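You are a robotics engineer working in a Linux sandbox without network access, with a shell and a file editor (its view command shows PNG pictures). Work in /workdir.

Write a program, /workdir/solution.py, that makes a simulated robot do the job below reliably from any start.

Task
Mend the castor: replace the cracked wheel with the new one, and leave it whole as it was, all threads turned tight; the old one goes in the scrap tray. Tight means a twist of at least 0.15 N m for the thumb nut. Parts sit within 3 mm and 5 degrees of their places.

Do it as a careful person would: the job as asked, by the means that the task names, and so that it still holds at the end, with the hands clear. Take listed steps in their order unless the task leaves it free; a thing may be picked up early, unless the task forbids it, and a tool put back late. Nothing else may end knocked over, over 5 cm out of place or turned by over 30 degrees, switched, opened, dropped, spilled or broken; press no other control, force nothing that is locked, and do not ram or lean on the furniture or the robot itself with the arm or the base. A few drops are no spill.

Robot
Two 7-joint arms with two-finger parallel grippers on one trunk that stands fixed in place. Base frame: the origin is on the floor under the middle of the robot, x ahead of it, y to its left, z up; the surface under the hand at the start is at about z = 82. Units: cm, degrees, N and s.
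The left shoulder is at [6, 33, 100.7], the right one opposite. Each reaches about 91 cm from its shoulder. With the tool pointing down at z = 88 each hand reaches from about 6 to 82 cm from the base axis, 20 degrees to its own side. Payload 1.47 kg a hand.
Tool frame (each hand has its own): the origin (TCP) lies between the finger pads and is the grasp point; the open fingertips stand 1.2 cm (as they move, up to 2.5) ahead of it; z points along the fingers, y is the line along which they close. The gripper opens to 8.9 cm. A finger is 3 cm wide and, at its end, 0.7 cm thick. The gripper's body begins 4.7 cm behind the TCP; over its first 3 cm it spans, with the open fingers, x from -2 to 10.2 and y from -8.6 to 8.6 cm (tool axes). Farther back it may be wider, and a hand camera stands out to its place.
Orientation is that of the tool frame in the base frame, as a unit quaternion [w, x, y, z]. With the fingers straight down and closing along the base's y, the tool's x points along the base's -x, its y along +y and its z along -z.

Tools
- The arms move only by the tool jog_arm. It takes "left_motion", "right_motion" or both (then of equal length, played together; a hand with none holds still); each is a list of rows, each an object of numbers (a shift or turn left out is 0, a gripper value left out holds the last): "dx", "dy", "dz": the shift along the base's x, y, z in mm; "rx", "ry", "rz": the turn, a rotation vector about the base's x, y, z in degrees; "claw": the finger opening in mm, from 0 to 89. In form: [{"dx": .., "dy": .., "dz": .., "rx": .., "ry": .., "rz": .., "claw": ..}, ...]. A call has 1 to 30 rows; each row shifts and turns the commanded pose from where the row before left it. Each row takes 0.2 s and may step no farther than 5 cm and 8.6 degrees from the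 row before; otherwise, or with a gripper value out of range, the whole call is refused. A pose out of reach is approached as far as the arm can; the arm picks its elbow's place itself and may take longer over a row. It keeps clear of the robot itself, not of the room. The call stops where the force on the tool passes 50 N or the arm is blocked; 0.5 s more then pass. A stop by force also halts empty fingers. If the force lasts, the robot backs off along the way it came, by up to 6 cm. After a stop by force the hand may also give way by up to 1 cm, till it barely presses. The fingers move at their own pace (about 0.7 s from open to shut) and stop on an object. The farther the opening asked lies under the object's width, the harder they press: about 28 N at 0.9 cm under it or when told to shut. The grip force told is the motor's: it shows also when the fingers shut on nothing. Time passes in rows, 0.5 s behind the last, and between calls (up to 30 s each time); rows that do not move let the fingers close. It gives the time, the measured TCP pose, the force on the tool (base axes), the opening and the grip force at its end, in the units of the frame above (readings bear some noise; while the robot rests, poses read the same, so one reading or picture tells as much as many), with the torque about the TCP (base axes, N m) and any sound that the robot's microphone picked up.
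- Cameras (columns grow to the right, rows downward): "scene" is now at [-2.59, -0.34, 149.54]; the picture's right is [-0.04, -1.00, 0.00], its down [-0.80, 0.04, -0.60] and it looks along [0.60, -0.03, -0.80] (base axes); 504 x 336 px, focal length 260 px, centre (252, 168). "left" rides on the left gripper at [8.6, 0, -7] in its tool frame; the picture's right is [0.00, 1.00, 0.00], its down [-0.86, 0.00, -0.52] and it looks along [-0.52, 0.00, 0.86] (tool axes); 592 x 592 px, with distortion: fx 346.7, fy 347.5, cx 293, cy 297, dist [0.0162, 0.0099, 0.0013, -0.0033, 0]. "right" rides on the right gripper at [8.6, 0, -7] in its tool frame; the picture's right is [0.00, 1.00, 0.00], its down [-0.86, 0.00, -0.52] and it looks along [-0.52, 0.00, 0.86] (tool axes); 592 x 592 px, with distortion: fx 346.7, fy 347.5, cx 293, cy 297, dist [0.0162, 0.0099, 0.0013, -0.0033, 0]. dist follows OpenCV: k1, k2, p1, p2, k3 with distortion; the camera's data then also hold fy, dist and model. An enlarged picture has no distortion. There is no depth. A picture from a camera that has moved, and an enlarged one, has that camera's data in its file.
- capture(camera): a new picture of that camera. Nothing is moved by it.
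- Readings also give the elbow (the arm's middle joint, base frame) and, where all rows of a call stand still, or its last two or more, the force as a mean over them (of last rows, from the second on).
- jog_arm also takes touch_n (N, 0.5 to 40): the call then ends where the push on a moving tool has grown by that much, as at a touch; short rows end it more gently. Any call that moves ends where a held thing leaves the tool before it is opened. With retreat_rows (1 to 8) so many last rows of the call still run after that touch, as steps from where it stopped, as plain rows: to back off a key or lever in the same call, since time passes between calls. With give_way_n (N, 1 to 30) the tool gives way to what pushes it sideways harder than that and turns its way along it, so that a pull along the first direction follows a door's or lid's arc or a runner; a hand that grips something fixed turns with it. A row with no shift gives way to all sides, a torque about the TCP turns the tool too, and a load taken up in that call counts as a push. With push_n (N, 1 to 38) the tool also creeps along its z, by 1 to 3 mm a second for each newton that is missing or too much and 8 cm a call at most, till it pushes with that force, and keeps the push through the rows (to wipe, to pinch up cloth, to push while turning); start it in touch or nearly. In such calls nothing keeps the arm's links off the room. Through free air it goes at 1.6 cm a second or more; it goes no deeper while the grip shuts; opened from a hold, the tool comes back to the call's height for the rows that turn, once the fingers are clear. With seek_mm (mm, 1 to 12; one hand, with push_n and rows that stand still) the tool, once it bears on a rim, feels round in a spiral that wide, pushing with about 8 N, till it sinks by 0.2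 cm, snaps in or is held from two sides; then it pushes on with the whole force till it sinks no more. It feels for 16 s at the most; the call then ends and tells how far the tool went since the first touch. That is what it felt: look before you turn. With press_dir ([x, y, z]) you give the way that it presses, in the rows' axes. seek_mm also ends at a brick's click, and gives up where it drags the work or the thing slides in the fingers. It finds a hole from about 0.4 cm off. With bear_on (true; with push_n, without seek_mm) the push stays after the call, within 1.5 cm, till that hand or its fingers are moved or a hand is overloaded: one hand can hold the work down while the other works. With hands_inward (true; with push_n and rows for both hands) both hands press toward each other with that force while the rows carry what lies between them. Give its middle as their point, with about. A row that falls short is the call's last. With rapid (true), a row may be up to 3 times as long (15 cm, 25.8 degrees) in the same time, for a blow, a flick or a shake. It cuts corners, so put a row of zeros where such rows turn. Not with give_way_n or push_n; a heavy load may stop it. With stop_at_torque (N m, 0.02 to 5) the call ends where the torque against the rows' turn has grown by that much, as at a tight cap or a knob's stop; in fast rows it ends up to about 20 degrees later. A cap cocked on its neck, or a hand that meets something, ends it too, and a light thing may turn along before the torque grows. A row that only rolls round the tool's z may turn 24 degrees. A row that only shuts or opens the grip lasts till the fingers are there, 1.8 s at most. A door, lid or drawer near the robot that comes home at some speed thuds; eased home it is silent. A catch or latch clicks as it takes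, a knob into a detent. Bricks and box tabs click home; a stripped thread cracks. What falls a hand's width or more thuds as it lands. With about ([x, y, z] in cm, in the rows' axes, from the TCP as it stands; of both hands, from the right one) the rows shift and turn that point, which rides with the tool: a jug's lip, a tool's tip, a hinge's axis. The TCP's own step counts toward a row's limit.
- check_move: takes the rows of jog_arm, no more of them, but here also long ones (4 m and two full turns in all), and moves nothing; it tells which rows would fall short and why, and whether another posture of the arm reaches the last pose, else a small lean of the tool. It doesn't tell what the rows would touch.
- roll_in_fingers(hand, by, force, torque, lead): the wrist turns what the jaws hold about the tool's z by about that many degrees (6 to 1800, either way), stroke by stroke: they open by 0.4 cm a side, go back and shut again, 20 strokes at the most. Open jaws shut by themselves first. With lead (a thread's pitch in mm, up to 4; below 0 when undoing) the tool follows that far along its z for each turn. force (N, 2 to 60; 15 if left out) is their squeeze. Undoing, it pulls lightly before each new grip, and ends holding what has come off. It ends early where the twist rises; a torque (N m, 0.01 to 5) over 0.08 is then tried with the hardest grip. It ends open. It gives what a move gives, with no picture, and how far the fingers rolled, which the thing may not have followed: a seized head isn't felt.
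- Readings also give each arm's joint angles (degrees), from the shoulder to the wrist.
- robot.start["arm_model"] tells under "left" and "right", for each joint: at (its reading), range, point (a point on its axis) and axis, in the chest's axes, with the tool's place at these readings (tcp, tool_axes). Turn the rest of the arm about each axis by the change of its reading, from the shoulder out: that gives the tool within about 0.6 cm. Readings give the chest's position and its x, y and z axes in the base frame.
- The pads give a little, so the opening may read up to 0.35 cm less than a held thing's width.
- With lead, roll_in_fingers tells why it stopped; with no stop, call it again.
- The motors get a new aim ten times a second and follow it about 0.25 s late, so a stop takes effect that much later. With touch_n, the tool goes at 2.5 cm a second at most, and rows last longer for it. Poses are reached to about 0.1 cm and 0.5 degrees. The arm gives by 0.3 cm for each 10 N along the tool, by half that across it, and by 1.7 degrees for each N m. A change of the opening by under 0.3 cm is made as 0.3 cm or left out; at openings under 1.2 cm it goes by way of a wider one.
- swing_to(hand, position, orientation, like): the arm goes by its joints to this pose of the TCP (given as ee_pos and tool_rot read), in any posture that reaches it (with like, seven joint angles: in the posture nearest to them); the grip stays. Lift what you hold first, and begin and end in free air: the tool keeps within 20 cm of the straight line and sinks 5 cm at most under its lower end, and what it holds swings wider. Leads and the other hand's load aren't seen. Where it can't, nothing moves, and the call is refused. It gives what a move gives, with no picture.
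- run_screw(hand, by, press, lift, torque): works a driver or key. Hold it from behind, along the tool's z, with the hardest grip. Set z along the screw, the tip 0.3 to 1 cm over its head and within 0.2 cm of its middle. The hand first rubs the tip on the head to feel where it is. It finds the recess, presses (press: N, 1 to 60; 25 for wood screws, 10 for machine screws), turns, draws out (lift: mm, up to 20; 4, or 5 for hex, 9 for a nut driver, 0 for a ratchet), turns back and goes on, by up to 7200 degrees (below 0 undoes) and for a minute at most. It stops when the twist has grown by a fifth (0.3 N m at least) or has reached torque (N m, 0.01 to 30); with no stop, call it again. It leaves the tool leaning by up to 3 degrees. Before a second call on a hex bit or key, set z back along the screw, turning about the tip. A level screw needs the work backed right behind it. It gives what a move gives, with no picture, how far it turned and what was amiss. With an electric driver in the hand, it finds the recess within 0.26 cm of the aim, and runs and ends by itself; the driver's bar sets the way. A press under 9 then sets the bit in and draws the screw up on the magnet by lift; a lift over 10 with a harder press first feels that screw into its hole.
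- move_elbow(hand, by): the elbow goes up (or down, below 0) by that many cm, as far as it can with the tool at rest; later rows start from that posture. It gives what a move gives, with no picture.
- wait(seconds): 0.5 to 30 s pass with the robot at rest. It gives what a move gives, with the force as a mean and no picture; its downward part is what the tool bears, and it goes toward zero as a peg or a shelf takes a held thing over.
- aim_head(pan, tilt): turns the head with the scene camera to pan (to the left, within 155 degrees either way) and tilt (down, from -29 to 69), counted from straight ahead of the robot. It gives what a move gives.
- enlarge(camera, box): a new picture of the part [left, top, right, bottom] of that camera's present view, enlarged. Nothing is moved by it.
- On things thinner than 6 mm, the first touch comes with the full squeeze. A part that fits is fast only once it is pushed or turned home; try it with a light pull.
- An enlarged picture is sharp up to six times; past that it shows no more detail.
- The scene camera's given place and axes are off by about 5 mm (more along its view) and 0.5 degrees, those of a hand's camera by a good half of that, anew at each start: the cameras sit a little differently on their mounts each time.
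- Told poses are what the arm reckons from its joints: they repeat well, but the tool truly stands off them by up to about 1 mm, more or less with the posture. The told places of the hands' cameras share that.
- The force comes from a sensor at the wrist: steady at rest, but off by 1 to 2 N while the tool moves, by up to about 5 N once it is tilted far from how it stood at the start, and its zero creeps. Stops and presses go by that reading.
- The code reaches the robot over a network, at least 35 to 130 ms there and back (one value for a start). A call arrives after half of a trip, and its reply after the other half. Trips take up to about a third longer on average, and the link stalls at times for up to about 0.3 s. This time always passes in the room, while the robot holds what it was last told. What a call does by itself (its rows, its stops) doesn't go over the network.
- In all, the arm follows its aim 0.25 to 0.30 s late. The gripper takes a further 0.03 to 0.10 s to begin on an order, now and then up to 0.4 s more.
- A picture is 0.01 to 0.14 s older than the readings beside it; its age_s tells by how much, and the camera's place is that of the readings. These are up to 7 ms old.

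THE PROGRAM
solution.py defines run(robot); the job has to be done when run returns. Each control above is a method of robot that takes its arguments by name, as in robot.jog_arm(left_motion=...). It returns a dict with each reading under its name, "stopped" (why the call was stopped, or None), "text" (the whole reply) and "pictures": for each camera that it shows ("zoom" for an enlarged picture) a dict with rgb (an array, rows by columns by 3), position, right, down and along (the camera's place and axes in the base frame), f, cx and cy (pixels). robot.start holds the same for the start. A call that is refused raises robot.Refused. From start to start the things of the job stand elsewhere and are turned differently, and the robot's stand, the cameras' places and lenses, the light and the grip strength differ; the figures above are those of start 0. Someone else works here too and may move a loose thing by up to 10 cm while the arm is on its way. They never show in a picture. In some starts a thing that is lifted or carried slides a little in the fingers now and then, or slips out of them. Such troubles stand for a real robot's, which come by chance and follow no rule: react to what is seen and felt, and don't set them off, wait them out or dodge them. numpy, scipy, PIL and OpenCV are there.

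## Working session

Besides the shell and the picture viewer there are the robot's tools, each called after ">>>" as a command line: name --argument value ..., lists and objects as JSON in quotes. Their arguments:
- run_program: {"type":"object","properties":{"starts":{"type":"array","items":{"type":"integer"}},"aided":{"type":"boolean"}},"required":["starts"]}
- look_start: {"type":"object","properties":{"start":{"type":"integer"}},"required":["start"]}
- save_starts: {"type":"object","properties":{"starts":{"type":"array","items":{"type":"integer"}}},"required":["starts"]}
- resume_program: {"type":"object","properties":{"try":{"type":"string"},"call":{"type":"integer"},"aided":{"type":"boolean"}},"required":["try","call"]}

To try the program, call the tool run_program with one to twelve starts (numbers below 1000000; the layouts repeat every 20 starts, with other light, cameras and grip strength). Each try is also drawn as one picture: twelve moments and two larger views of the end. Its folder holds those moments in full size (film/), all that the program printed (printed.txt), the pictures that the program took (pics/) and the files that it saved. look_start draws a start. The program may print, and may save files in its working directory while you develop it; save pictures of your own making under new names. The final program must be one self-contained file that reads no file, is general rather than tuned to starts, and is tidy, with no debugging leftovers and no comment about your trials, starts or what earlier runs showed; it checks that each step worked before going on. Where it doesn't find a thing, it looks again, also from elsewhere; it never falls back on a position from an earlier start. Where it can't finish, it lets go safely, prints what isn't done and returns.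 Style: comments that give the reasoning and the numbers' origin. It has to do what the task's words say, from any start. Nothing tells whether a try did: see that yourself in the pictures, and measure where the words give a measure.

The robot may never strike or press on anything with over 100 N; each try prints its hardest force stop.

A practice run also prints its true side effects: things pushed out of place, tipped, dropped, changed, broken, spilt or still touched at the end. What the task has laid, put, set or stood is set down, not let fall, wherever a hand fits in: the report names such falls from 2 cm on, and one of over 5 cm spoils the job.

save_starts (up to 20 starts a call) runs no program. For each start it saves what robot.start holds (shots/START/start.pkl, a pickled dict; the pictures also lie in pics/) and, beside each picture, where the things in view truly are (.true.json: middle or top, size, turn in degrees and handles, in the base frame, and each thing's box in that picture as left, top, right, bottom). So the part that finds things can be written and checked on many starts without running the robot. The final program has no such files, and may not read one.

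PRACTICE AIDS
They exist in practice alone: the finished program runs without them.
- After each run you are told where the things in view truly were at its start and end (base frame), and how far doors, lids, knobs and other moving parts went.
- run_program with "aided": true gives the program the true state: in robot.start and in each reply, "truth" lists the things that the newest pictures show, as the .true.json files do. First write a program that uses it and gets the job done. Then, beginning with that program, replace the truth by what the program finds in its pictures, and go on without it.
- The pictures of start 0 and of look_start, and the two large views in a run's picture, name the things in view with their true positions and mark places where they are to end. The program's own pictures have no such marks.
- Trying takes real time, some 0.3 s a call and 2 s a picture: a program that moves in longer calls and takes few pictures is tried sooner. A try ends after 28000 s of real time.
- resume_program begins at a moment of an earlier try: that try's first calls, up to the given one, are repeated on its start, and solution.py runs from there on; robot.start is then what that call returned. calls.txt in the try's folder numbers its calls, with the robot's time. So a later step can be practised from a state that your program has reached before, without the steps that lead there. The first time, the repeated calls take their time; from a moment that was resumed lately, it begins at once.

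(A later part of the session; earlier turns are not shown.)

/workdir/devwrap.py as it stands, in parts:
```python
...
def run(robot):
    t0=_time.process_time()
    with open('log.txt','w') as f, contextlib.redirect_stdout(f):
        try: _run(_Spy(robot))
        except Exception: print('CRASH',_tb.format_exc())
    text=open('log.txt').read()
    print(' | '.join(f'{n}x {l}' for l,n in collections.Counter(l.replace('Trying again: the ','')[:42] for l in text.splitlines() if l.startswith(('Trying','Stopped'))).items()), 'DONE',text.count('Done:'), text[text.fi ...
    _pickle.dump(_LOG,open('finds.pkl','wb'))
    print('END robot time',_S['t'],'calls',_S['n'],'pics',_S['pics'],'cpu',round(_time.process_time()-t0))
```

>>> run_program --starts '[37,31,38,24]' --aided true

```text
start 37: the program ran to its end; ended at 2053 s after 693 calls; force stops 0; side effects: none; picture: runs/035_start37/film.png
truly, at the start (base frame, cm): wheel middle [48.2, -9.9, 83.1], turned -44.0 degrees; black cover plate middle [49.7, 2.0, 87.3], turned -90.0 degrees; thumb nut middle [48.0, 2.0, 88.5], turned -90.0 degrees; cracked wheel middle [48.0, 2.0, 85.8], turned -90.0 degrees; scrap top [48.0, 20.0, 82.4], turned -90.0 degrees; scrap tray middle [48.0, 20.0, 83.2], turned -90.0 degrees; castor housing middle [49.0, 2.0, 85.4], turned -90.0 degrees; sharpener crank middle [73.0, 27.6, 93.2], turned to 0.0 degrees (shut 0.0, open 360.0); pen pot middle [63.0, 6.0, 86.9], turned 90.0 degrees; sponge middle [63.0, -10.0, 83.6]; silver binder clip arm middle [63.9, -22.3, 83.4], turned to -0.0 degrees (shut 0.0, open 30.0); silver binder clip middle [64.0, -23.1, 82.7], turned -170.0 degrees; black binder clip arm middle [62.1, -29.7, 83.4], turned to -0.0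 degrees (shut 0.0, open 30.0); black binder clip middle [61.3, -30.0, 82.7], turned 110.0 degrees
truly, at the end (base frame, cm): wheel middle [48.0, 2.0, 85.8], turned -148.0 degrees; black cover plate middle [49.7, 2.1, 87.3], turned -90.0 degrees; thumb nut middle [48.0, 2.0, 88.5], turned -34.0 degrees; cracked wheel middle [48.0, 20.3, 83.5], turned -25.0 degrees; scrap top [48.0, 20.3, 82.4], turned -90.0 degrees; scrap tray middle [48.0, 20.3, 83.2], turned -90.0 degrees
truly, parts that move: sharpener crank turns from 0 (shut) to 360 (open) degrees: 0 at the start, 0 to 0 on the way, 0 at the end; silver binder clip arm turns from 0 (shut) to 30 (open) degrees: -0 at the start, -0 to -0 on the way, -0 at the end; black binder clip arm turns from 0 (shut) to 30 (open) degrees: -0 at the start, -0 to -0 on the way, -0 at the end
4x thumb nut is not between the fingers. | 1x thumb nut has moved. | 2x cover plate is not between the fingers. | 2x cracked wheel is not between the fingers. | 2x new wheel is not between the fingers. | 1x left hand fell short (out of reach). | 1x right hand fell short (out of reach). DONE 7 
END robot time 2053.2 calls 693 pics 218 cpu 588

start 31: the program ran to its end; ended at 472 s after 111 calls; force stops 0; side effects: wh nut on the floor; picture: runs/035_start31/film.png
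truly, at the start (base frame, cm): wheel middle [46.4, -29.5, 83.1], turned 138.0 degrees; black cover plate middle [54.7, -3.0, 87.3], turned -90.0 degrees; thumb nut middle [53.0, -3.0, 88.5], turned -90.0 degrees; cracked wheel middle [53.0, -3.0, 85.8], turned -90.0 degrees; scrap top [53.0, 15.0, 82.4], turned -90.0 degrees; castor housing middle [54.0, -3.0, 85.4], turned -90.0 degrees; scrap tray middle [53.0, 15.0, 83.2], turned -90.0 degrees; sponge middle [68.0, -15.0, 83.6]; silver binder clip arm middle [68.9, -27.3, 83.4], turned to -0.0 degrees (shut 0.0, open 30.0); black binder clip arm middle [67.1, -34.7, 83.4], turned to -0.0 degrees (shut 0.0, open 30.0); silver binder clip middle [69.0, -28.1, 82.7], turned -170.0 degrees; black binder clip middle [66.3, -35.0, 82.7], turned 110.0 degrees; pen pot middle [68.0, 1.0, 86.9], turned 90.0 degrees; white marking chalk middle [77.8, -25.1, 82.3], turned 115.0 degrees; masking tape middle [70.0, -45.0, 83.2], turned 90.0 degrees
truly, at the end (base frame, cm): wheel middle [46.4, -29.5, 83.1], turned 138.0 degrees; black cover plate middle [54.7, -3.0, 87.3], turned -89.0 degrees; thumb nut middle [0.5, 56.0, 1.3], turned -76.0 degrees; cracked wheel middle [52.9, -3.1, 85.8], turned -89.0 degrees; scrap top [53.0, 15.0, 82.4], turned -90.0 degrees
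truly, parts that move: silver binder clip arm turns from 0 (shut) to 30 (open) degrees: -0 at the start, -0 to -0 on the way, -0 at the end; black binder clip arm turns from 0 (shut) to 30 (open) degrees: -0 at the start, -0 to -0 on the way, -0 at the end; sharpener crank turns from 0 (shut) to 360 (open) degrees: 0 at the start, 0 to 0 on the way, 0 at the end
2x thumb nut is not between the fingers. | 1x Stopped: LOST. Not done: take the thumb nu DONE 0 
END robot time 472.1 calls 111 pics 28 cpu 86

start 38: the program ran to its end; ended at 1390 s after 501 calls; force stops 0; side effects: none; picture: runs/035_start38/film.png
truly, at the start (base frame, cm): wheel middle [57.7, -13.6, 83.1], turned 106.0 degrees; black cover plate middle [55.0, 1.2, 87.3], turned -45.0 degrees; thumb nut middle [53.7, 0.0, 88.5], turned -45.0 degrees; cracked wheel middle [53.7, 0.0, 85.8], turned -45.0 degrees; scrap top [41.0, 12.7, 82.4], turned -45.0 degrees; scrap tray middle [41.0, 12.7, 83.2], turned -45.0 degrees; sharpener crank middle [53.3, 35.8, 93.2], turned to 0.0 degrees (shut 0.0, open 360.0); castor housing middle [54.4, 0.7, 85.4], turned -45.0 degrees; pen pot middle [61.5, 13.4, 86.9], turned 135.0 degrees
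truly, at the end (base frame, cm): wheel middle [53.7, 0.0, 85.8], turned 33.0 degrees; black cover plate middle [55.0, 1.3, 87.3], turned -45.0 degrees; thumb nut middle [53.7, 0.0, 88.5], turned 169.0 degrees; cracked wheel middle [41.0, 12.6, 83.5], turned -4.0 degrees; scrap top [41.0, 12.7, 82.4], turned -45.0 degrees; sharpener crank middle [53.3, 35.8, 93.2], turned to 0.0 degrees (shut 0.0, open 360.0); scrap tray middle [41.0, 12.7, 83.2], turned -45.0 degrees
truly, parts that move: sharpener crank turns from 0 (shut) to 360 (open) degrees: 0 at the start, 0 to 0 on the way, 0 at the end; silver binder clip arm turns from 0 (shut) to 30 (open) degrees: -0 at the start, -0 to -0 on the way, -0 at the end; black binder clip arm turns from 0 (shut) to 30 (open) degrees: -0 at the start, -0 to -0 on the way, -0 at the end
2x cracked wheel is not between the fingers. | 2x new wheel is not between the fingers. | 1x cover plate is not between the fingers. | 2x thumb nut is not between the fingers. DONE 7 
END robot time 1390.5 calls 501 pics 136 cpu 205

start 24: the program ran to its end; ended at 1774 s after 621 calls; force stops 0; side effects: none; picture: runs/035_start24/film.png
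truly, at the start (base frame, cm): wheel middle [57.9, -14.7, 83.1], turned 29.0 degrees; black cover plate middle [54.7, -3.0, 87.3], turned -90.0 degrees; thumb nut middle [53.0, -3.0, 88.5], turned -90.0 degrees; cracked wheel middle [53.0, -3.0, 85.8], turned -90.0 degrees; scrap top [53.0, 15.0, 82.4], turned -90.0 degrees; scrap tray middle [53.0, 15.0, 83.2], turned -90.0 degrees; castor housing middle [54.0, -3.0, 85.4], turned -90.0 degrees
truly, at the end (base frame, cm): wheel middle [52.9, -3.0, 85.8], turned 52.0 degrees; black cover plate middle [54.7, -3.0, 87.3], turned -91.0 degrees; thumb nut middle [52.9, -3.0, 88.5], turned 106.0 degrees; cracked wheel middle [53.0, 15.0, 83.5], turned -104.0 degrees; scrap top [53.0, 15.0, 82.4], turned -90.0 degrees
truly, parts that move: silver binder clip arm turns from 0 (shut) to 30 (open) degrees: -0 at the start, -0 to -0 on the way, -0 at the end; black binder clip arm turns from 0 (shut) to 30 (open) degrees: -0 at the start, -0 to -0 on the way, -0 at the end; sharpener crank turns from 0 (shut) to 360 (open) degrees: 0 at the start, 0 to 0 on the way, 0 at the end
4x thumb nut is not between the fingers. | 2x cover plate is not between the fingers. | 2x cracked wheel is not between the fingers. | 2x new wheel is not between the fingers. | 1x right hand fell short (out of reach). | 1x right hand fell short (stopped in row 17 ( DONE 7 
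END robot time 1773.5 calls 621 pics 178 cpu 420
```

```bash
cd /workdir; for f in runs/035_*/log.txt; do echo $f; grep -E "^DROP|^Trying|^Stopped" $f | grep -v "not between" | cut -c1-90 | sed 's/^DROP //; s/, / /g; s/Trying again: the/   !/'; done
```

```text
runs/035_start24/log.txt
thumb nut [1.2 -5.0 6.1] -> [1.3 -4.8 2.5] 0 found
thumb nut [1.3 -4.8 6.5] -> [1.2 -4.8 2.5] 0 found
cover plate [-5.6 0.5 5.8] -> [-5.1 0.2 2.7] 45 found
cracked wheel [0.1 6.9 3.8] -> [0.3 6.6 2.3] 42 found
cracked wheel [-1.8 5.6 5.1] -> [-0.9 6.3 2.5] 48 found
new wheel [1.0 -2.1 8.3] -> [2.2 -6.4 2.5] 59 found
new wheel [-6.1 -2.3 5.2] -> [-6.2 -2.3 2.1] 33 found
cover plate [0.2 -3.0 7.7] -> [0.2 -10.0 0.4] 0 found
   ! right hand fell short (out of reach).
thumb nut [-8.6 -6.0 3.5] -> [-10.5 -5.0 1.3] 90 found
thumb nut [-10.9 -3.0 4.3] -> [-10.1 2.7 0.7] 180 found
   ! right hand fell short (stopped in row 17 (right hand): the force on the 
runs/035_start31/log.txt
thumb nut [-0.7 -7.7 3.4] -> [2.2 -7.4 1.3] 90 found
thumb nut [-5.7 -0.9 6.4] -> [-51.7 59.7 -80.7] 90 found
Stopped: LOST. Not done: take the thumb nut off; take the cover plate off; put the cracked
runs/035_start37/log.txt
thumb nut [-8.1 1.2 3.4] -> [-8.7 0.2 1.3] 90 found
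   ! thumb nut has moved.
cover plate [-7.4 -9.2 3.1] -> [-7.2 -9.1 0.4] 0 found
cracked wheel [0.0 0.0 8.2] -> [0.0 -0.0 3.8] 0 found
cracked wheel [-0.0 4.7 6.6] -> [0.0 10.4 2.1] 146 found
new wheel [0.0 -4.9 6.6] -> [-0.5 -6.4 2.5] 60 found
new wheel [-3.5 -3.1 5.5] -> [-2.0 -3.1 3.3] 14 found
cover plate [-2.3 -4.1 7.1] -> [-3.1 -11.6 0.4] 0 found
   ! left hand fell short (out of reach).
thumb nut [0.4 -2.0 8.0] -> [-5.3 -25.3 1.3] 90 found
thumb nut [-5.4 -24.3 4.2] -> [4.2 -28.3 1.3] 90 found
   ! right hand fell short (out of reach).
runs/035_start38/log.txt
cracked wheel [-0.0 4.3 8.0] -> [0.1 3.9 3.3] 13 found
cracked wheel [0.8 -2.6 8.9] -> [-2.6 -1.6 3.3] 16 found
new wheel [-4.3 -7.9 3.7] -> [-4.8 -8.8 1.1] 0 found
new wheel [-3.2 -5.9 3.8] -> [-3.0 -7.0 2.2] 37 found
cover plate [-1.1 0.2 7.8] -> [-8.9 2.0 0.4] 0 found
thumb nut [-7.7 10.9 3.7] -> [-8.2 11.8 0.7] 0 found
thumb nut [1.5 5.7 5.2] -> [-6.3 9.9 0.7] 0 found
```

```bash
cd /workdir; cat src/_doc.txt src/a_geom.py src/b_models.py
```

```text
"""Mend the castor: replace its cracked wheel with the new one.

The castor lies on its side, with wheel, cover plate and thumb nut stacked on an upright stud.
The nut and the plate come off and are laid aside, the cracked wheel goes in the scrap tray,
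and the new wheel, the plate and the nut go on. The scene camera finds things roughly; a hand
camera, calibrated on the castor, fits their outlines to a few tenths of a millimetre. Each
step is repeated until a fresh look shows it done, which also covers a part that someone has
moved or that has slipped out of the fingers.
"""

import collections
import contextlib
import itertools

import cv2
import numpy as np
from scipy.spatial.transform import Rotation


# ---------------------------------------------------------------------------
# Frames: every pose is a 4 x 4 matrix, in cm; angles are in degrees.
# ---------------------------------------------------------------------------

inv = np.linalg.inv
norm = np.linalg.norm


def unit(vectors):
    return vectors / (norm(vectors, axis=-1, keepdims=True) + 1e-9)


def shift(x=0.0, y=0.0, z=0.0):
    pose = np.eye(4)
    pose[:3, 3] = x, y, z
    return pose


def turn(x=0.0, y=0.0, z=0.0):
    """The turn by a rotation vector."""
    pose = np.eye(4)
    pose[:3, :3] = cv2.Rodrigues(np.radians([x, y, z], dtype=float))[0]
    return pose


def turn_vector(pose):
    return Rotation.from_matrix(pose[:3, :3]).as_rotvec(degrees=True)


def origin(pose):
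    return pose[:3, 3].copy()


def placed(pose, point):
    """The same orientation at another point."""
    pose = pose.copy()
    pose[:3, 3] = point
    return pose


def nudge(change):
    """The pose for three shifts and three turns."""
    return shift(*change[:3]) @ turn(*change[3:6])


def apply(pose, points):
    return points @ pose[:3, :3].T + pose[:3, 3]


def heading(pose):
    """How far the pose is turned about the vertical."""
    return np.degrees(np.arctan2(pose[1, 0] - pose[0, 1], pose[0, 0] + pose[1, 1]))


def levelled(pose):
    return placed(turn(z=heading(pose)), origin(pose))


def wrap(angle, about=0.0):
    return (angle - about + 180) % 360 - 180 + about


def apart(one, other):
    """The level distance between two poses."""
    return norm(one[:2, 3] - other[:2, 3])


def tilt(pose):
    """The angle between the pose's z axis and straight up."""
    return np.degrees(np.arccos(np.clip(pose[2, 2], -1, 1)))


def grid(*axes):
    return np.array(list(itertools.product(*axes)), float)


def span(reach, step):
    """Values about zero, out to the reach on both sides."""
    count = int(round(reach / step))
    return np.arange(-count, count + 1) * step


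def hull_corners(flat):
    return cv2.convexHull(np.float32(flat), returnPoints=False)[:, 0]


def beyond(flat, points):
    """How far each of the points lies outside the convex hull of others, all in one plane."""
    corners = flat[hull_corners(flat)]
    outward = unit((np.roll(corners, -1, axis=0) - corners)[:, ::-1] * [1, -1])
    return (points @ outward.T - (corners * outward).sum(axis=1)).max(axis=-1)


def circle(radius, z, x=0.0, y=0.0, count=48):
    angle = np.linspace(0, 2 * np.pi, count, endpoint=False)
    return np.c_[x + radius * np.cos(angle), y + radius * np.sin(angle), np.full(count, z)]


def slab(x_from, x_to, half_width, z_from, z_to, corner, bevel=0.0):
    """Surface points of a box with round corners and broken upper and lower edges."""
    rings = ((corner - bevel, z_from), (corner, z_from + bevel),
             (corner, z_to - bevel), (corner - bevel, z_to))
    return np.vstack([circle(radius, z, x, y, 16)
                      for x in (x_from + corner, x_to - corner)
                      for y in (corner - half_width, half_width - corner)
                      for radius, z in rings])


def lathe(*profile):
    """Surface points of a round part from its (radius, height) pairs."""
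    return np.vstack([circle(radius, z) for radius, z in profile])


# ---------------------------------------------------------------------------
# The things of the job. Their sizes were measured from pictures taken all
# round them. From here on, z = 0 is the top of the bench.
# ---------------------------------------------------------------------------

STUD_TOP = 6.8      # the castor lies on its side, so that its axle is an upright stud
THREAD_RUN = 0.75   # how far over its seat the nut rests before the thread takes it
PITCH = 0.125       # M8
TRAY_FLOOR = 0.4


class Piece:
    """A convex solid: its surface points, the sharp lines on its upper face (and on its lower one,
    if that differs), and per colour some spots (point and normal) that should show that colour.
    One that is not certain to be there is not looked for, but hides what is behind it."""

    def __init__(self, hull, lines=(), lines_below=(), certain=True, **spots):
        self.hull, self.lines, self.certain, self.spots = hull, list(lines), certain, spots
        self.lines_below = list(lines_below) or [line * [1, 1, -1] for line in lines]

    def shifted(self, by):
        return Piece(self.hull + by, [line + by for line in self.lines],
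                     **{name: spots + np.r_[by, 0, 0, 0] for name, spots in self.spots.items()})


def on_top(points):
    return np.c_[points, np.tile([0, 0, 1], (len(points), 1))]


def on_both_faces(points):
    return np.vstack([on_top(points), on_top(points) * [1, 1, -1, 1, 1, -1]])


def on_rim(radius, z, slope):
    """Spots round a round part, with normals that rise (and fall) by the slope."""
    up = np.radians(slope)
    spots = np.c_[circle(radius, z, count=14), circle(np.cos(up), np.sin(up), count=14)]
    return np.vstack([spots, spots * [1, 1, -1, 1, 1, -1]])


class Thing:
    """Something to be found. It looks the same every `period` degrees (0: it is round)."""

    def __init__(self, name, pieces, radius, period):
        self.name, self.pieces, self.radius, self.period = name, pieces, radius, period
        self.pose = None

    def level_turns(self, step):
        return [turn(z=angle) for angle in range(0, self.period or 1, step)]

    def all_turns(self):
        """Every way to lie, lean or stand, some 20 degrees apart."""
        leans = [turn(lean * np.cos(way), lean * np.sin(way))
                 for lean, count in ((0, 1), (20, 6), (42, 10), (65, 14), (90, 16))
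                 for way in np.linspace(0, 2 * np.pi, count, endpoint=False)]
        return [lean @ spin for lean in leans for spin in self.level_turns(24)]

    def solids(self):
        return [piece.hull for piece in self.pieces]

    def middle(self):
        points = np.vstack([piece.hull for piece in self.pieces])
        return apply(self.pose, (points.min(axis=0) + points.max(axis=0)) / 2)

    def lowest(self, pose):
        return apply(pose, self.pieces[0].hull)[:, 2].min()


class Part(Thing):
    """A thing that goes on the stud. Its origin is its middle; `seat` is its pose in the castor."""

    def __init__(self, name, piece, radius, period, seat, reversible=True):
        super().__init__(name, [piece], radius, period)
        self.seat, self.reversible = seat, reversible
        _, self.width, self.height = np.ptp(piece.hull, axis=0)
        faces = grid(span(radius, 0.35), span(radius, 0.35), [-self.height / 2, self.height / 2])
        self.faces = faces[beyond(piece.hull[:, :2], faces[:, :2]) < 0.1]
        self.astray = False     # it may no longer lie as its pose says


class Castor(Thing):
    """The housing with the parts that sit on it. Its origin is on the bench under the stud,
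    and x points to the two pins."""

    def __init__(self, parts):
        bare_base = on_top(np.vstack([grid([-3.7, -1, 1.5], [-4.6, 4.6], [1.7]),
                                      grid([-3.8], [-2.5, 2.5], [1.7])]))
        cheek = slab(-1.68, 7, 2.5, 1.7, 2.44, 1.55).clip(None, [5.2, 9, 9])
        block = slab(3.4, 5.18, 2.5, 2.44, 4.92, 0.1, 0.05)         # under the pins; only its top stands out
        self.body = [Piece(slab(-4.5, 6.5, 5.5, 0, 1.72, 0.25, 0.16), light=bare_base),
                     Piece(cheek),
                     Piece(slab(5.4, 5.9, 4.85, 1.7, 5.35, 0.2, 0.16)),     # mounting plate
                     Piece(block, certain=False),
                     Piece(block[block[:, 2] > 4])]
        super().__init__("castor", [], 8.0, 360)
        self.mount(parts)

    def mount(self, parts, perhaps=None):
        """Note which parts are seated, and which may or may not be on the stud above them."""
        self.parts = parts
        self.pieces = self.body + [part.pieces[0].shifted(origin(part.seat)) for part in parts]
        if perhaps:
            hull = apply(perhaps.seat, perhaps.pieces[0].hull)
            self.pieces.append(Piece(np.vstack([hull, hull + [0, 0, 0.9]]), certain=False))

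    def solids(self):
        return [piece.hull for piece in self.pieces if piece.certain] + [circle(0.4, STUD_TOP)]


def make_wheel(name, tyre):
    half = lathe((2.82, 0.15), (2.76, 0.55), (2.52, 0.88), (1.91, 1.09))
    piece = Piece(np.vstack([half, -half]),
                  [circle(1.91, 1.09), circle(1.11, 1.1), circle(0.43, 1.0)],     # disc, hub, bore
                  **{tyre: np.vstack([on_rim(2.3, 0.95, 70), on_rim(2.8, 0.3, 0)]),
                     "light": on_both_faces(circle(0.8, 1.1, count=8))})
    return Part(name, piece, 2.8, 0, shift(z=3.77))


def make_plate():
    holes = [circle(0.485, 0.4, -1.75), circle(0.37, 0.4, 2.55, 1.4), circle(0.37, 0.4, 2.55, -1.4)]
    piece = Piece(slab(-3.45, 3.45, 2.5, -0.4, 0.4, 0.7, 0.06), holes,
                  dark=on_both_faces(grid([-2.8, -0.8, 1.2, 2.9], [-1.9, 0, 1.9], [0.4])))
    return Part("cover plate", piece, 4.0, 360, shift(1.75, 0, 5.3))


def make_nut():
    """Its top is flat and its underside a shallow cone."""
    piece = Piece(lathe((1.31, 0.76), (1.41, 0.66), (1.41, -0.46), (0.75, -0.74)),
                  [circle(1.41, 0.66), circle(0.435, 0.7)], [circle(1.41, -0.46), circle(0.435, -0.7)],
                  light=np.vstack([on_both_faces(circle(0.9, 0.75, count=10)), on_rim(1.4, 0.3, 0)]))
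    return Part("thumb nut", piece, 1.5, 0, shift(z=6.48), reversible=False)


class Tray(Thing):
    def __init__(self):
        piece = Piece(slab(-5.5, 5.5, 5.5, 0, 2.5, 0.75, 0.09),
                      red=on_top(grid([-4.2, 0, 4.2], [-4.2, 0, 4.2], [1.5])))
        super().__init__("scrap tray", [piece], 7.5, 90)

    def solids(self):
        wall = grid([5.2, 5.5], [-5.5, 5.5], [2.5])
        return [grid([-5.5, 5.5], [-5.5, 5.5], [TRAY_FLOOR])] + [apply(turn(z=90 * side), wall) for side in range(4)]

    def contains(self, part):
        points = apply(inv(self.pose) @ part.pose, part.pieces[0].hull)
        return abs(points[:, :2]).max() < 5.4 and points[:, 2].min() < TRAY_FLOOR + 0.4
```

```bash
cd /workdir; cat src/c_vision.py
```

```text
# ---------------------------------------------------------------------------
# Vision: a thing is where its outline lies on edges and its spots show its colours.
# ---------------------------------------------------------------------------

BENCH_RGB = np.float32([80, 110, 150])      # every picture is balanced to show the bench like this
FOUND = 0.45                                # seen closely, right poses score 0.6 and more, lookalikes 0.35

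# How far a fit may shift (cm) and turn (degrees) a thing along and about x, y and z.
LEVEL = np.array([1, 1, 1e-3, 1e-3, 1e-3, 10])
ANY_HEIGHT = np.array([1, 1, 1, 1e-3, 1e-3, 10])
FREE = np.array([1, 1, 1, 20, 20, 20])
ON_STUD = np.array([0.01, 0.01, 1, 1, 1, 3])
IN_HAND = np.array([1, 0.1, 1, 2, 20, 2])


def sample(image, pixels):
    pixels = np.asarray(pixels, np.float32)
    return cv2.remap(image, pixels, None, cv2.INTER_LINEAR)


def camera_pose(picture, bench_z):
    pose = shift(*picture["position"]) @ shift(z=-bench_z)
    axes = np.c_[picture["right"], picture["down"], picture["along"]]
    pose[:3, :3] = Rotation.from_matrix(axes).as_matrix()
    return pose


def colour_masks(rgb):
    """Which pixels show which colour. Ratios to the bench cancel brightness and colour cast."""
    rgb = cv2.GaussianBlur(rgb.astype(np.float32), (0, 0), 1.2) + 2
    red, green, blue = rgb.transpose(2, 0, 1)
    bluish = (blue > 1.4 * red) & (green > 1.1 * red) & (blue > 60)
    if bluish.mean() > 0.02:
        rgb = rgb * BENCH_RGB / np.median(rgb[bluish], axis=0)
    red, green, blue = np.log(rgb).transpose(2, 0, 1)
    blueness, greenness = blue - red, green - (red + blue) / 2
    brightness = np.log(rgb.mean(axis=2) / BENCH_RGB.mean())
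    grey = (abs(blueness) < 0.36) & (abs(greenness) < 0.12)
    return {"bench": (blueness > 0.38) & (blueness < 0.9) & (abs(greenness) < 0.12),
            "orange": (blueness < -0.4) & (greenness > -0.12) & (red - green > 0.2),
            "red": (red - green > 0.4) & (greenness < -0.12),
            "grey": grey,
            "dark": grey & (brightness < 0.2),
            "light": grey & (brightness > -0.3)}     # even in the hand's shadow


class View:
    """A picture without distortion, the camera's pose, and the pixels that the hand leaves free."""

    def __init__(self, picture, pose):
        self.pose = pose
        self.focal, self.centre = picture["f"], np.float32([picture["cx"], picture["cy"]]) - 0.5
        self.lab = cv2.cvtColor(picture["rgb"].astype(np.float32) / 255, cv2.COLOR_RGB2Lab)
        self.colours = {name: np.float32(mask) for name, mask in colour_masks(picture["rgb"]).items()}
        self.free = np.zeros(self.lab.shape[:2], np.float32)
        self.free[3:-3, 3:-3] = 1
        self.edges = self.edge_map(1.2)

    def edge_map(self, blur):
        """Per pixel, the squared colour step as a vector at twice its angle (so without a sign)."""
        lab = cv2.GaussianBlur(self.lab, (0, 0), blur) * (2.5 * blur / 8)
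        dx, dy = cv2.Sobel(lab, -1, 1, 0), cv2.Sobel(lab, -1, 0, 1)
        return np.dstack([(dx * dx - dy * dy).sum(axis=2), (2 * dx * dy).sum(axis=2)])

    def project(self, points):
        """Pixels of points that are given in the camera's frame."""
        return points[..., :2] * (self.focal / np.maximum(points[..., 2:], 1)) + self.centre

    def pixels(self, points):
        return self.project(apply(inv(self.pose), points))

    def scale(self, point):
        """Pixels to the cm at that point."""
        return self.focal / norm(point - origin(self.pose))

    def paint(self, image, points, value, margin):
        """Fill the picture of a convex solid, and a margin (cm) round it."""
        polygon = cv2.convexHull(np.int32(self.pixels(points).round()))
        cv2.fillConvexPoly(image, polygon, value)
        cv2.polylines(image, [polygon], True, value, 1 + int(2 * margin * self.scale(points.mean(axis=0))))

    def outline(self, pieces, to_camera, spacing):
        """Points on the pieces' outlines and lines, and their normals in the picture.
        Cameras look from above, so later (higher) pieces hide earlier ones."""
        from_above = inv(to_camera)[2, 3] > 0
        points, normals = np.zeros((0, 3)), np.zeros((0, 2))
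        for piece in pieces:
            flat = self.project(apply(to_camera, piece.hull))
            shown = beyond(flat, self.project(apply(to_camera, points))) > 2
            points, normals = points[shown], normals[shown]
            if not piece.certain:
                continue
            for loop in [piece.hull[hull_corners(flat)]] + (piece.lines if from_above else piece.lines_below):
                loop = np.vstack([loop, loop[:1]])
                length = np.r_[0, np.cumsum(norm(np.diff(loop, axis=0), axis=1))]
                at = np.linspace(0, length[-1], max(8, int(length[-1] / spacing)), endpoint=False)
                new = np.column_stack([np.interp(at, length, column) for column in loop.T])
                flat = self.project(apply(to_camera, new))
                along = np.roll(flat, -1, axis=0) - np.roll(flat, 1, axis=0)
                points = np.vstack([points, new])
                normals = np.vstack([normals, unit(along[:, ::-1] * [1, -1])])
        return points, normals

    def match(self, pieces, to_camera, reach):
        """For each outline point, the best edge within the reach (cm) across the outline:
        points, normals, how far off the edge is (pixels), how clear it is, and whether it is in view."""
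        points, normals = self.outline(pieces, to_camera, 0.15)
        flat = self.project(apply(to_camera, points))
        reach = max(2, int(round(reach * self.focal / norm(origin(to_camera)))))
        steps = np.arange(-reach - 1, reach + 2)
        edges = sample(self.edges, flat[:, None] + normals[:, None] * steps[:, None])
        along = (edges * doubled(normals)[:, None]).sum(axis=2)
        strength = np.sqrt(np.maximum(0, along))
        before, here, after = strength[:, :-2], strength[:, 1:-1], strength[:, 2:]
        peaks = here * ((here >= before) & (here > after))
        best = np.arange(len(flat)), (np.sqrt(peaks) * np.exp(-0.5 * (steps[1:-1] / reach) ** 2)).argmax(axis=1)
        between = (after - before)[best] / np.maximum(2 * (2 * here - before - after)[best], 1e-6)
        in_view = sample(self.free, flat[None])[0]

        # Grain makes steps of 1 to 2 in Lab; a mesh makes strong ones, but in all directions.
        agreement = along.sum(axis=1) / (norm(edges, axis=2).sum(axis=1) + 1e-6)
        clear = np.clip((peaks[best] - 1.5) / 4, 0, 1) * agreement.clip(0, 1)
        return points, normals, steps[1:-1][best[1]] + between.clip(-0.5, 0.5), clear * in_view, in_view

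    def spots(self, pieces, pose):
        """Per colour, the unhidden spots that face both the ceiling's light and this camera."""
        between = unit(unit(origin(self.pose) - origin(pose)) + [0, 0, 0.5]) @ pose[:3, :3]
        for index, piece in enumerate(pieces):
            for colour, spots in piece.spots.items():
                points = spots[spots[:, 3:] @ between > 0.55, :3]
                for cover in pieces[index + 1:]:
                    flat = self.pixels(apply(pose, cover.hull))
                    points = points[beyond(flat, self.pixels(apply(pose, points))) > 0]
                if len(points):
                    yield colour, points

    def spread(self, points, turned, places):
        """The pixels of a turned thing's points, for each of many places."""
        to_camera = inv(self.pose)
        offsets = np.float32(points @ (to_camera @ turned)[:3, :3].T)
        return self.project(np.float32(apply(to_camera, places))[:, None] + offsets)


def doubled(normals):
    return np.c_[normals[:, 0] ** 2 - normals[:, 1] ** 2, 2 * normals[:, 0] * normals[:, 1]]


def colour_score(pieces, views, turned, places):
    """For each place, the share of the spots in view that show their colour."""
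    right, seen, count = np.zeros(len(places)), 0, 1
    for view in views:
        for colour, spots in view.spots(pieces, placed(turned, places.mean(axis=0))):
            pixels = view.spread(spots, turned, places)
            free = sample(view.free, pixels)
            right += (sample(view.colours[colour], pixels) * free).sum(axis=1)
            seen, count = seen + free.sum(axis=1), count + len(spots)
    return right / np.maximum(seen, 0.3 * count)


def score(thing, views, pose, tolerance=0.1):
    """How well the pictures bear a pose out, from 0 to 1; edges count within the tolerance (cm)."""
    on_edge = seen = count = 0
    for view in views:
        _, _, off, clear, in_view = view.match(thing.pieces, inv(view.pose) @ pose, 0.12)
        on_edge += (clear * np.exp(-(off / max(1.8, tolerance * view.scale(origin(pose)))) ** 2)).sum()
        seen, count = seen + in_view.sum(), count + len(off)
    colour = colour_score(thing.pieces, views, pose, origin(pose)[None])[0]
    return on_edge / max(seen, 0.3 * count) * min(1.0, colour / 0.8)


def adjust(pieces, views, to_camera, leeway, reaches, first=None):
    """The values for which the outlines, at to_camera(values, view), lie best on the edges.
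    Robust least squares, with edges sought within ever shorter reaches; `first` may give
    each view a pose of its own for the first search."""
    values = np.zeros(len(leeway))
    for reach in reaches:
        matches, clear = [], []
        for view, pose in zip(views, first or [to_camera(values, view) for view in views]):
            points, normals, off, weight, _ = view.match(pieces, pose, reach)
            edges = view.project(apply(pose, points)) + normals * off[:, None]
            matches.append((view, points, normals * pose[2, 3] / view.focal, edges))
            clear.append(weight)

        def misses(trial):
            return np.concatenate([((view.project(apply(to_camera(trial, view), points)) - edges) * normals).sum(axis=1)
                                   for view, points, normals, edges in matches])

        # Neighbouring points err alike: a view counts as 25 measurements good to 0.03 cm.
        clear = np.concatenate(clear)
        clear = clear * 25 * len(views) / max(25, clear.sum()) / 0.03 ** 2
        miss = misses(values)
        slopes = np.column_stack([(misses(values + 1e-3 * one) - miss) / 1e-3 for one in np.eye(len(values))])
        left = 0 * miss if first else miss
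        for _ in range(4):
            weights = clear / (1 + (3 * left / reach) ** 2)
            step = np.linalg.solve(slopes.T @ (slopes * weights[:, None]) + np.diag(leeway ** -2.0),
                                   -slopes.T @ (weights * miss) - values / leeway ** 2)
            left = miss + slopes @ step
        values, first = values + step, None
    return values


def refine(thing, views, pose, leeway, axes, reaches):
    """The best pose nearby; the leeway is meant along and about the given axes."""
    axes = placed(axes, origin(pose))
    rest = inv(axes) @ pose
    values = adjust(thing.pieces, views, lambda trial, view: inv(view.pose) @ axes @ nudge(trial) @ rest,
                    leeway, reaches)
    return axes @ nudge(values) @ rest


def edge_fitter(thing, views, blur, point):
    """A quick measure of how well the turned thing's outline runs along edges, for many places."""
    maps = [view.edge_map(max(1.0, blur * view.scale(point))) for view in views]
    maps = [edges * (view.free / (norm(edges, axis=2) + 30))[..., None] for view, edges in zip(views, maps)]

    def fit(turned, places):
        total = 0
        for view, edges in zip(views, maps):
            to_camera = inv(view.pose) @ placed(turned, places.mean(axis=0))
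            points, normals = view.outline(thing.pieces, to_camera, min(0.8, thing.radius / 7))
            total += (sample(edges, view.spread(points, turned, places)) * doubled(normals)).mean(axis=(1, 2))
        return total
    return fit


def guesses(thing, views, turns, places, blur):
    """Try every turn at every place; returns the likely poses, the best first."""
    middle = places.mean(axis=0)
    edge_fit = edge_fitter(thing, views, blur, middle)

    # The outline depends on the line of sight, so it is made anew for each square of some cm.
    squares = np.round((places[:, :2] - middle[:2]) / min(9, 3.5 * thing.radius)) @ [1, 1000]
    rated = []
    for here, turned in itertools.product([places[squares == square] for square in np.unique(squares)], turns):
        here = here[here[:, 2] + thing.lowest(placed(turned, 0)) > -0.4]
        colour = colour_score(thing.pieces, views, turned, here) if len(here) else np.zeros(0)
        here, colour = here[colour > 0.5], colour[colour > 0.5]
        if len(here):
            fit = edge_fit(turned, here) * colour
            rated.append((fit.max(), placed(turned, here[fit.argmax()])))
    return [pose for _, pose in sorted(rated, key=lambda guess: -guess[0])]


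def find(thing, views, turns, places, leeway, axes=np.eye(4), blur=0.15):
    """Refine the likeliest of these turns and places, and return the best pose, or None."""
    if not len(places):
        return None
    sharp_fit = edge_fitter(thing, views, 0.06, places.mean(axis=0))
    free_axes = axes[:3, :3].T[leeway[:3] >= 1]
    nearby = grid(*[span(0.9, 0.15)] * len(free_axes)) @ free_axes
    tried, best, best_score = [], None, FOUND

    def consider(pose):
        nonlocal best, best_score
        pose = refine(thing, views, pose, leeway, axes, (0.15, 0.12, 0.08))
        rating = score(thing, views, pose)
        if rating > best_score:
            best, best_score = pose, rating

    for guess in guesses(thing, views, turns, places, blur):
        if len(tried) == 30 or best_score > 0.8:
            break
        near = [other for other in tried if apart(guess, other) < 2]    # a lookalike must not use up the tries
        if len(near) < 4 and not any(norm((guess - other) * [1, 1, 1, 0.5]) < 0.7 for other in near):
            tried.append(guess)
            pose = refine(thing, views, guess, leeway, axes, (0.4, 0.3, 0.2))
            consider(pose)

            # Parallel edges make false fits some mm beside the true one, hence a second, sharp search.
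            consider(shift(*nearby[sharp_fit(pose, origin(pose) + nearby).argmax()]) @ pose)

    # A bevel shows two edges, and the inner one may be the stronger.
    if best is not None:
        for axis, side in itertools.product(free_axes, (-0.25, 0.25)):
            consider(shift(*side * axis) @ best)
    return best


def coloured_places(thing, views, places):
    """Those places round which the pictures show enough of the thing's main colour."""
    colour = next(iter(thing.pieces[0].spots))
    shares, seen = 0, 0
    for view in views:
        size = max(3, int(1.4 * thing.radius * view.scale(places.mean(axis=0))))
        share = cv2.blur(view.colours[colour] * view.free, (size, size))
        free = cv2.blur(view.free, (size, size), borderType=cv2.BORDER_CONSTANT)
        pixels = view.pixels(places).round().astype(int)
        inside = ((pixels >= 0) & (pixels < free.shape[::-1])).all(axis=1)
        columns, rows = (pixels * inside[:, None]).T
        shares, seen = shares + share[rows, columns] * inside, seen + free[rows, columns] * inside
    return places[shares > 0.2 * np.maximum(seen, 0.3)]


def find_shifted(thing, views, pose, reach, leeway=LEVEL):
    """Find a thing that may have been slid and turned, within the reach, from this pose."""
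    step = 0.2 + 0.05 * thing.radius
    places = coloured_places(thing, views, origin(pose) + grid(span(reach, step), span(reach, step), [0]))
    return find(thing, views, [spin @ pose for spin in thing.level_turns(10)], places, leeway, blur=step / 2)


def find_fallen(part, views, pose, reach):
    """Find a part that may lie anyhow, on or against anything, within the reach of this pose."""
    step = 0.25 + 0.05 * part.radius
    places = grid(pose[0, 3] + span(reach, step), pose[1, 3] + span(reach, step),
                  np.arange(part.height / 2, STUD_TOP + 1.5, step))
    pose = find(part, views, part.all_turns(), coloured_places(part, views, places), FREE, blur=step / 2)
    if pose is None:
        return None
    if part.reversible:
        return pose @ turn(x=180 * (tilt(pose) > 90))

    # Its faces differ too little for the search to tell them apart, so fit it either way up.
    poses = [refine(part, views, pose @ over, FREE, np.eye(4), (0.2, 0.12, 0.08))
             for over in (np.eye(4), shift(z=0.19) @ turn(x=180))]     # the shift keeps the rim in place
    return max(poses, key=lambda pose: score(part, views, pose, tolerance=0.05))
```

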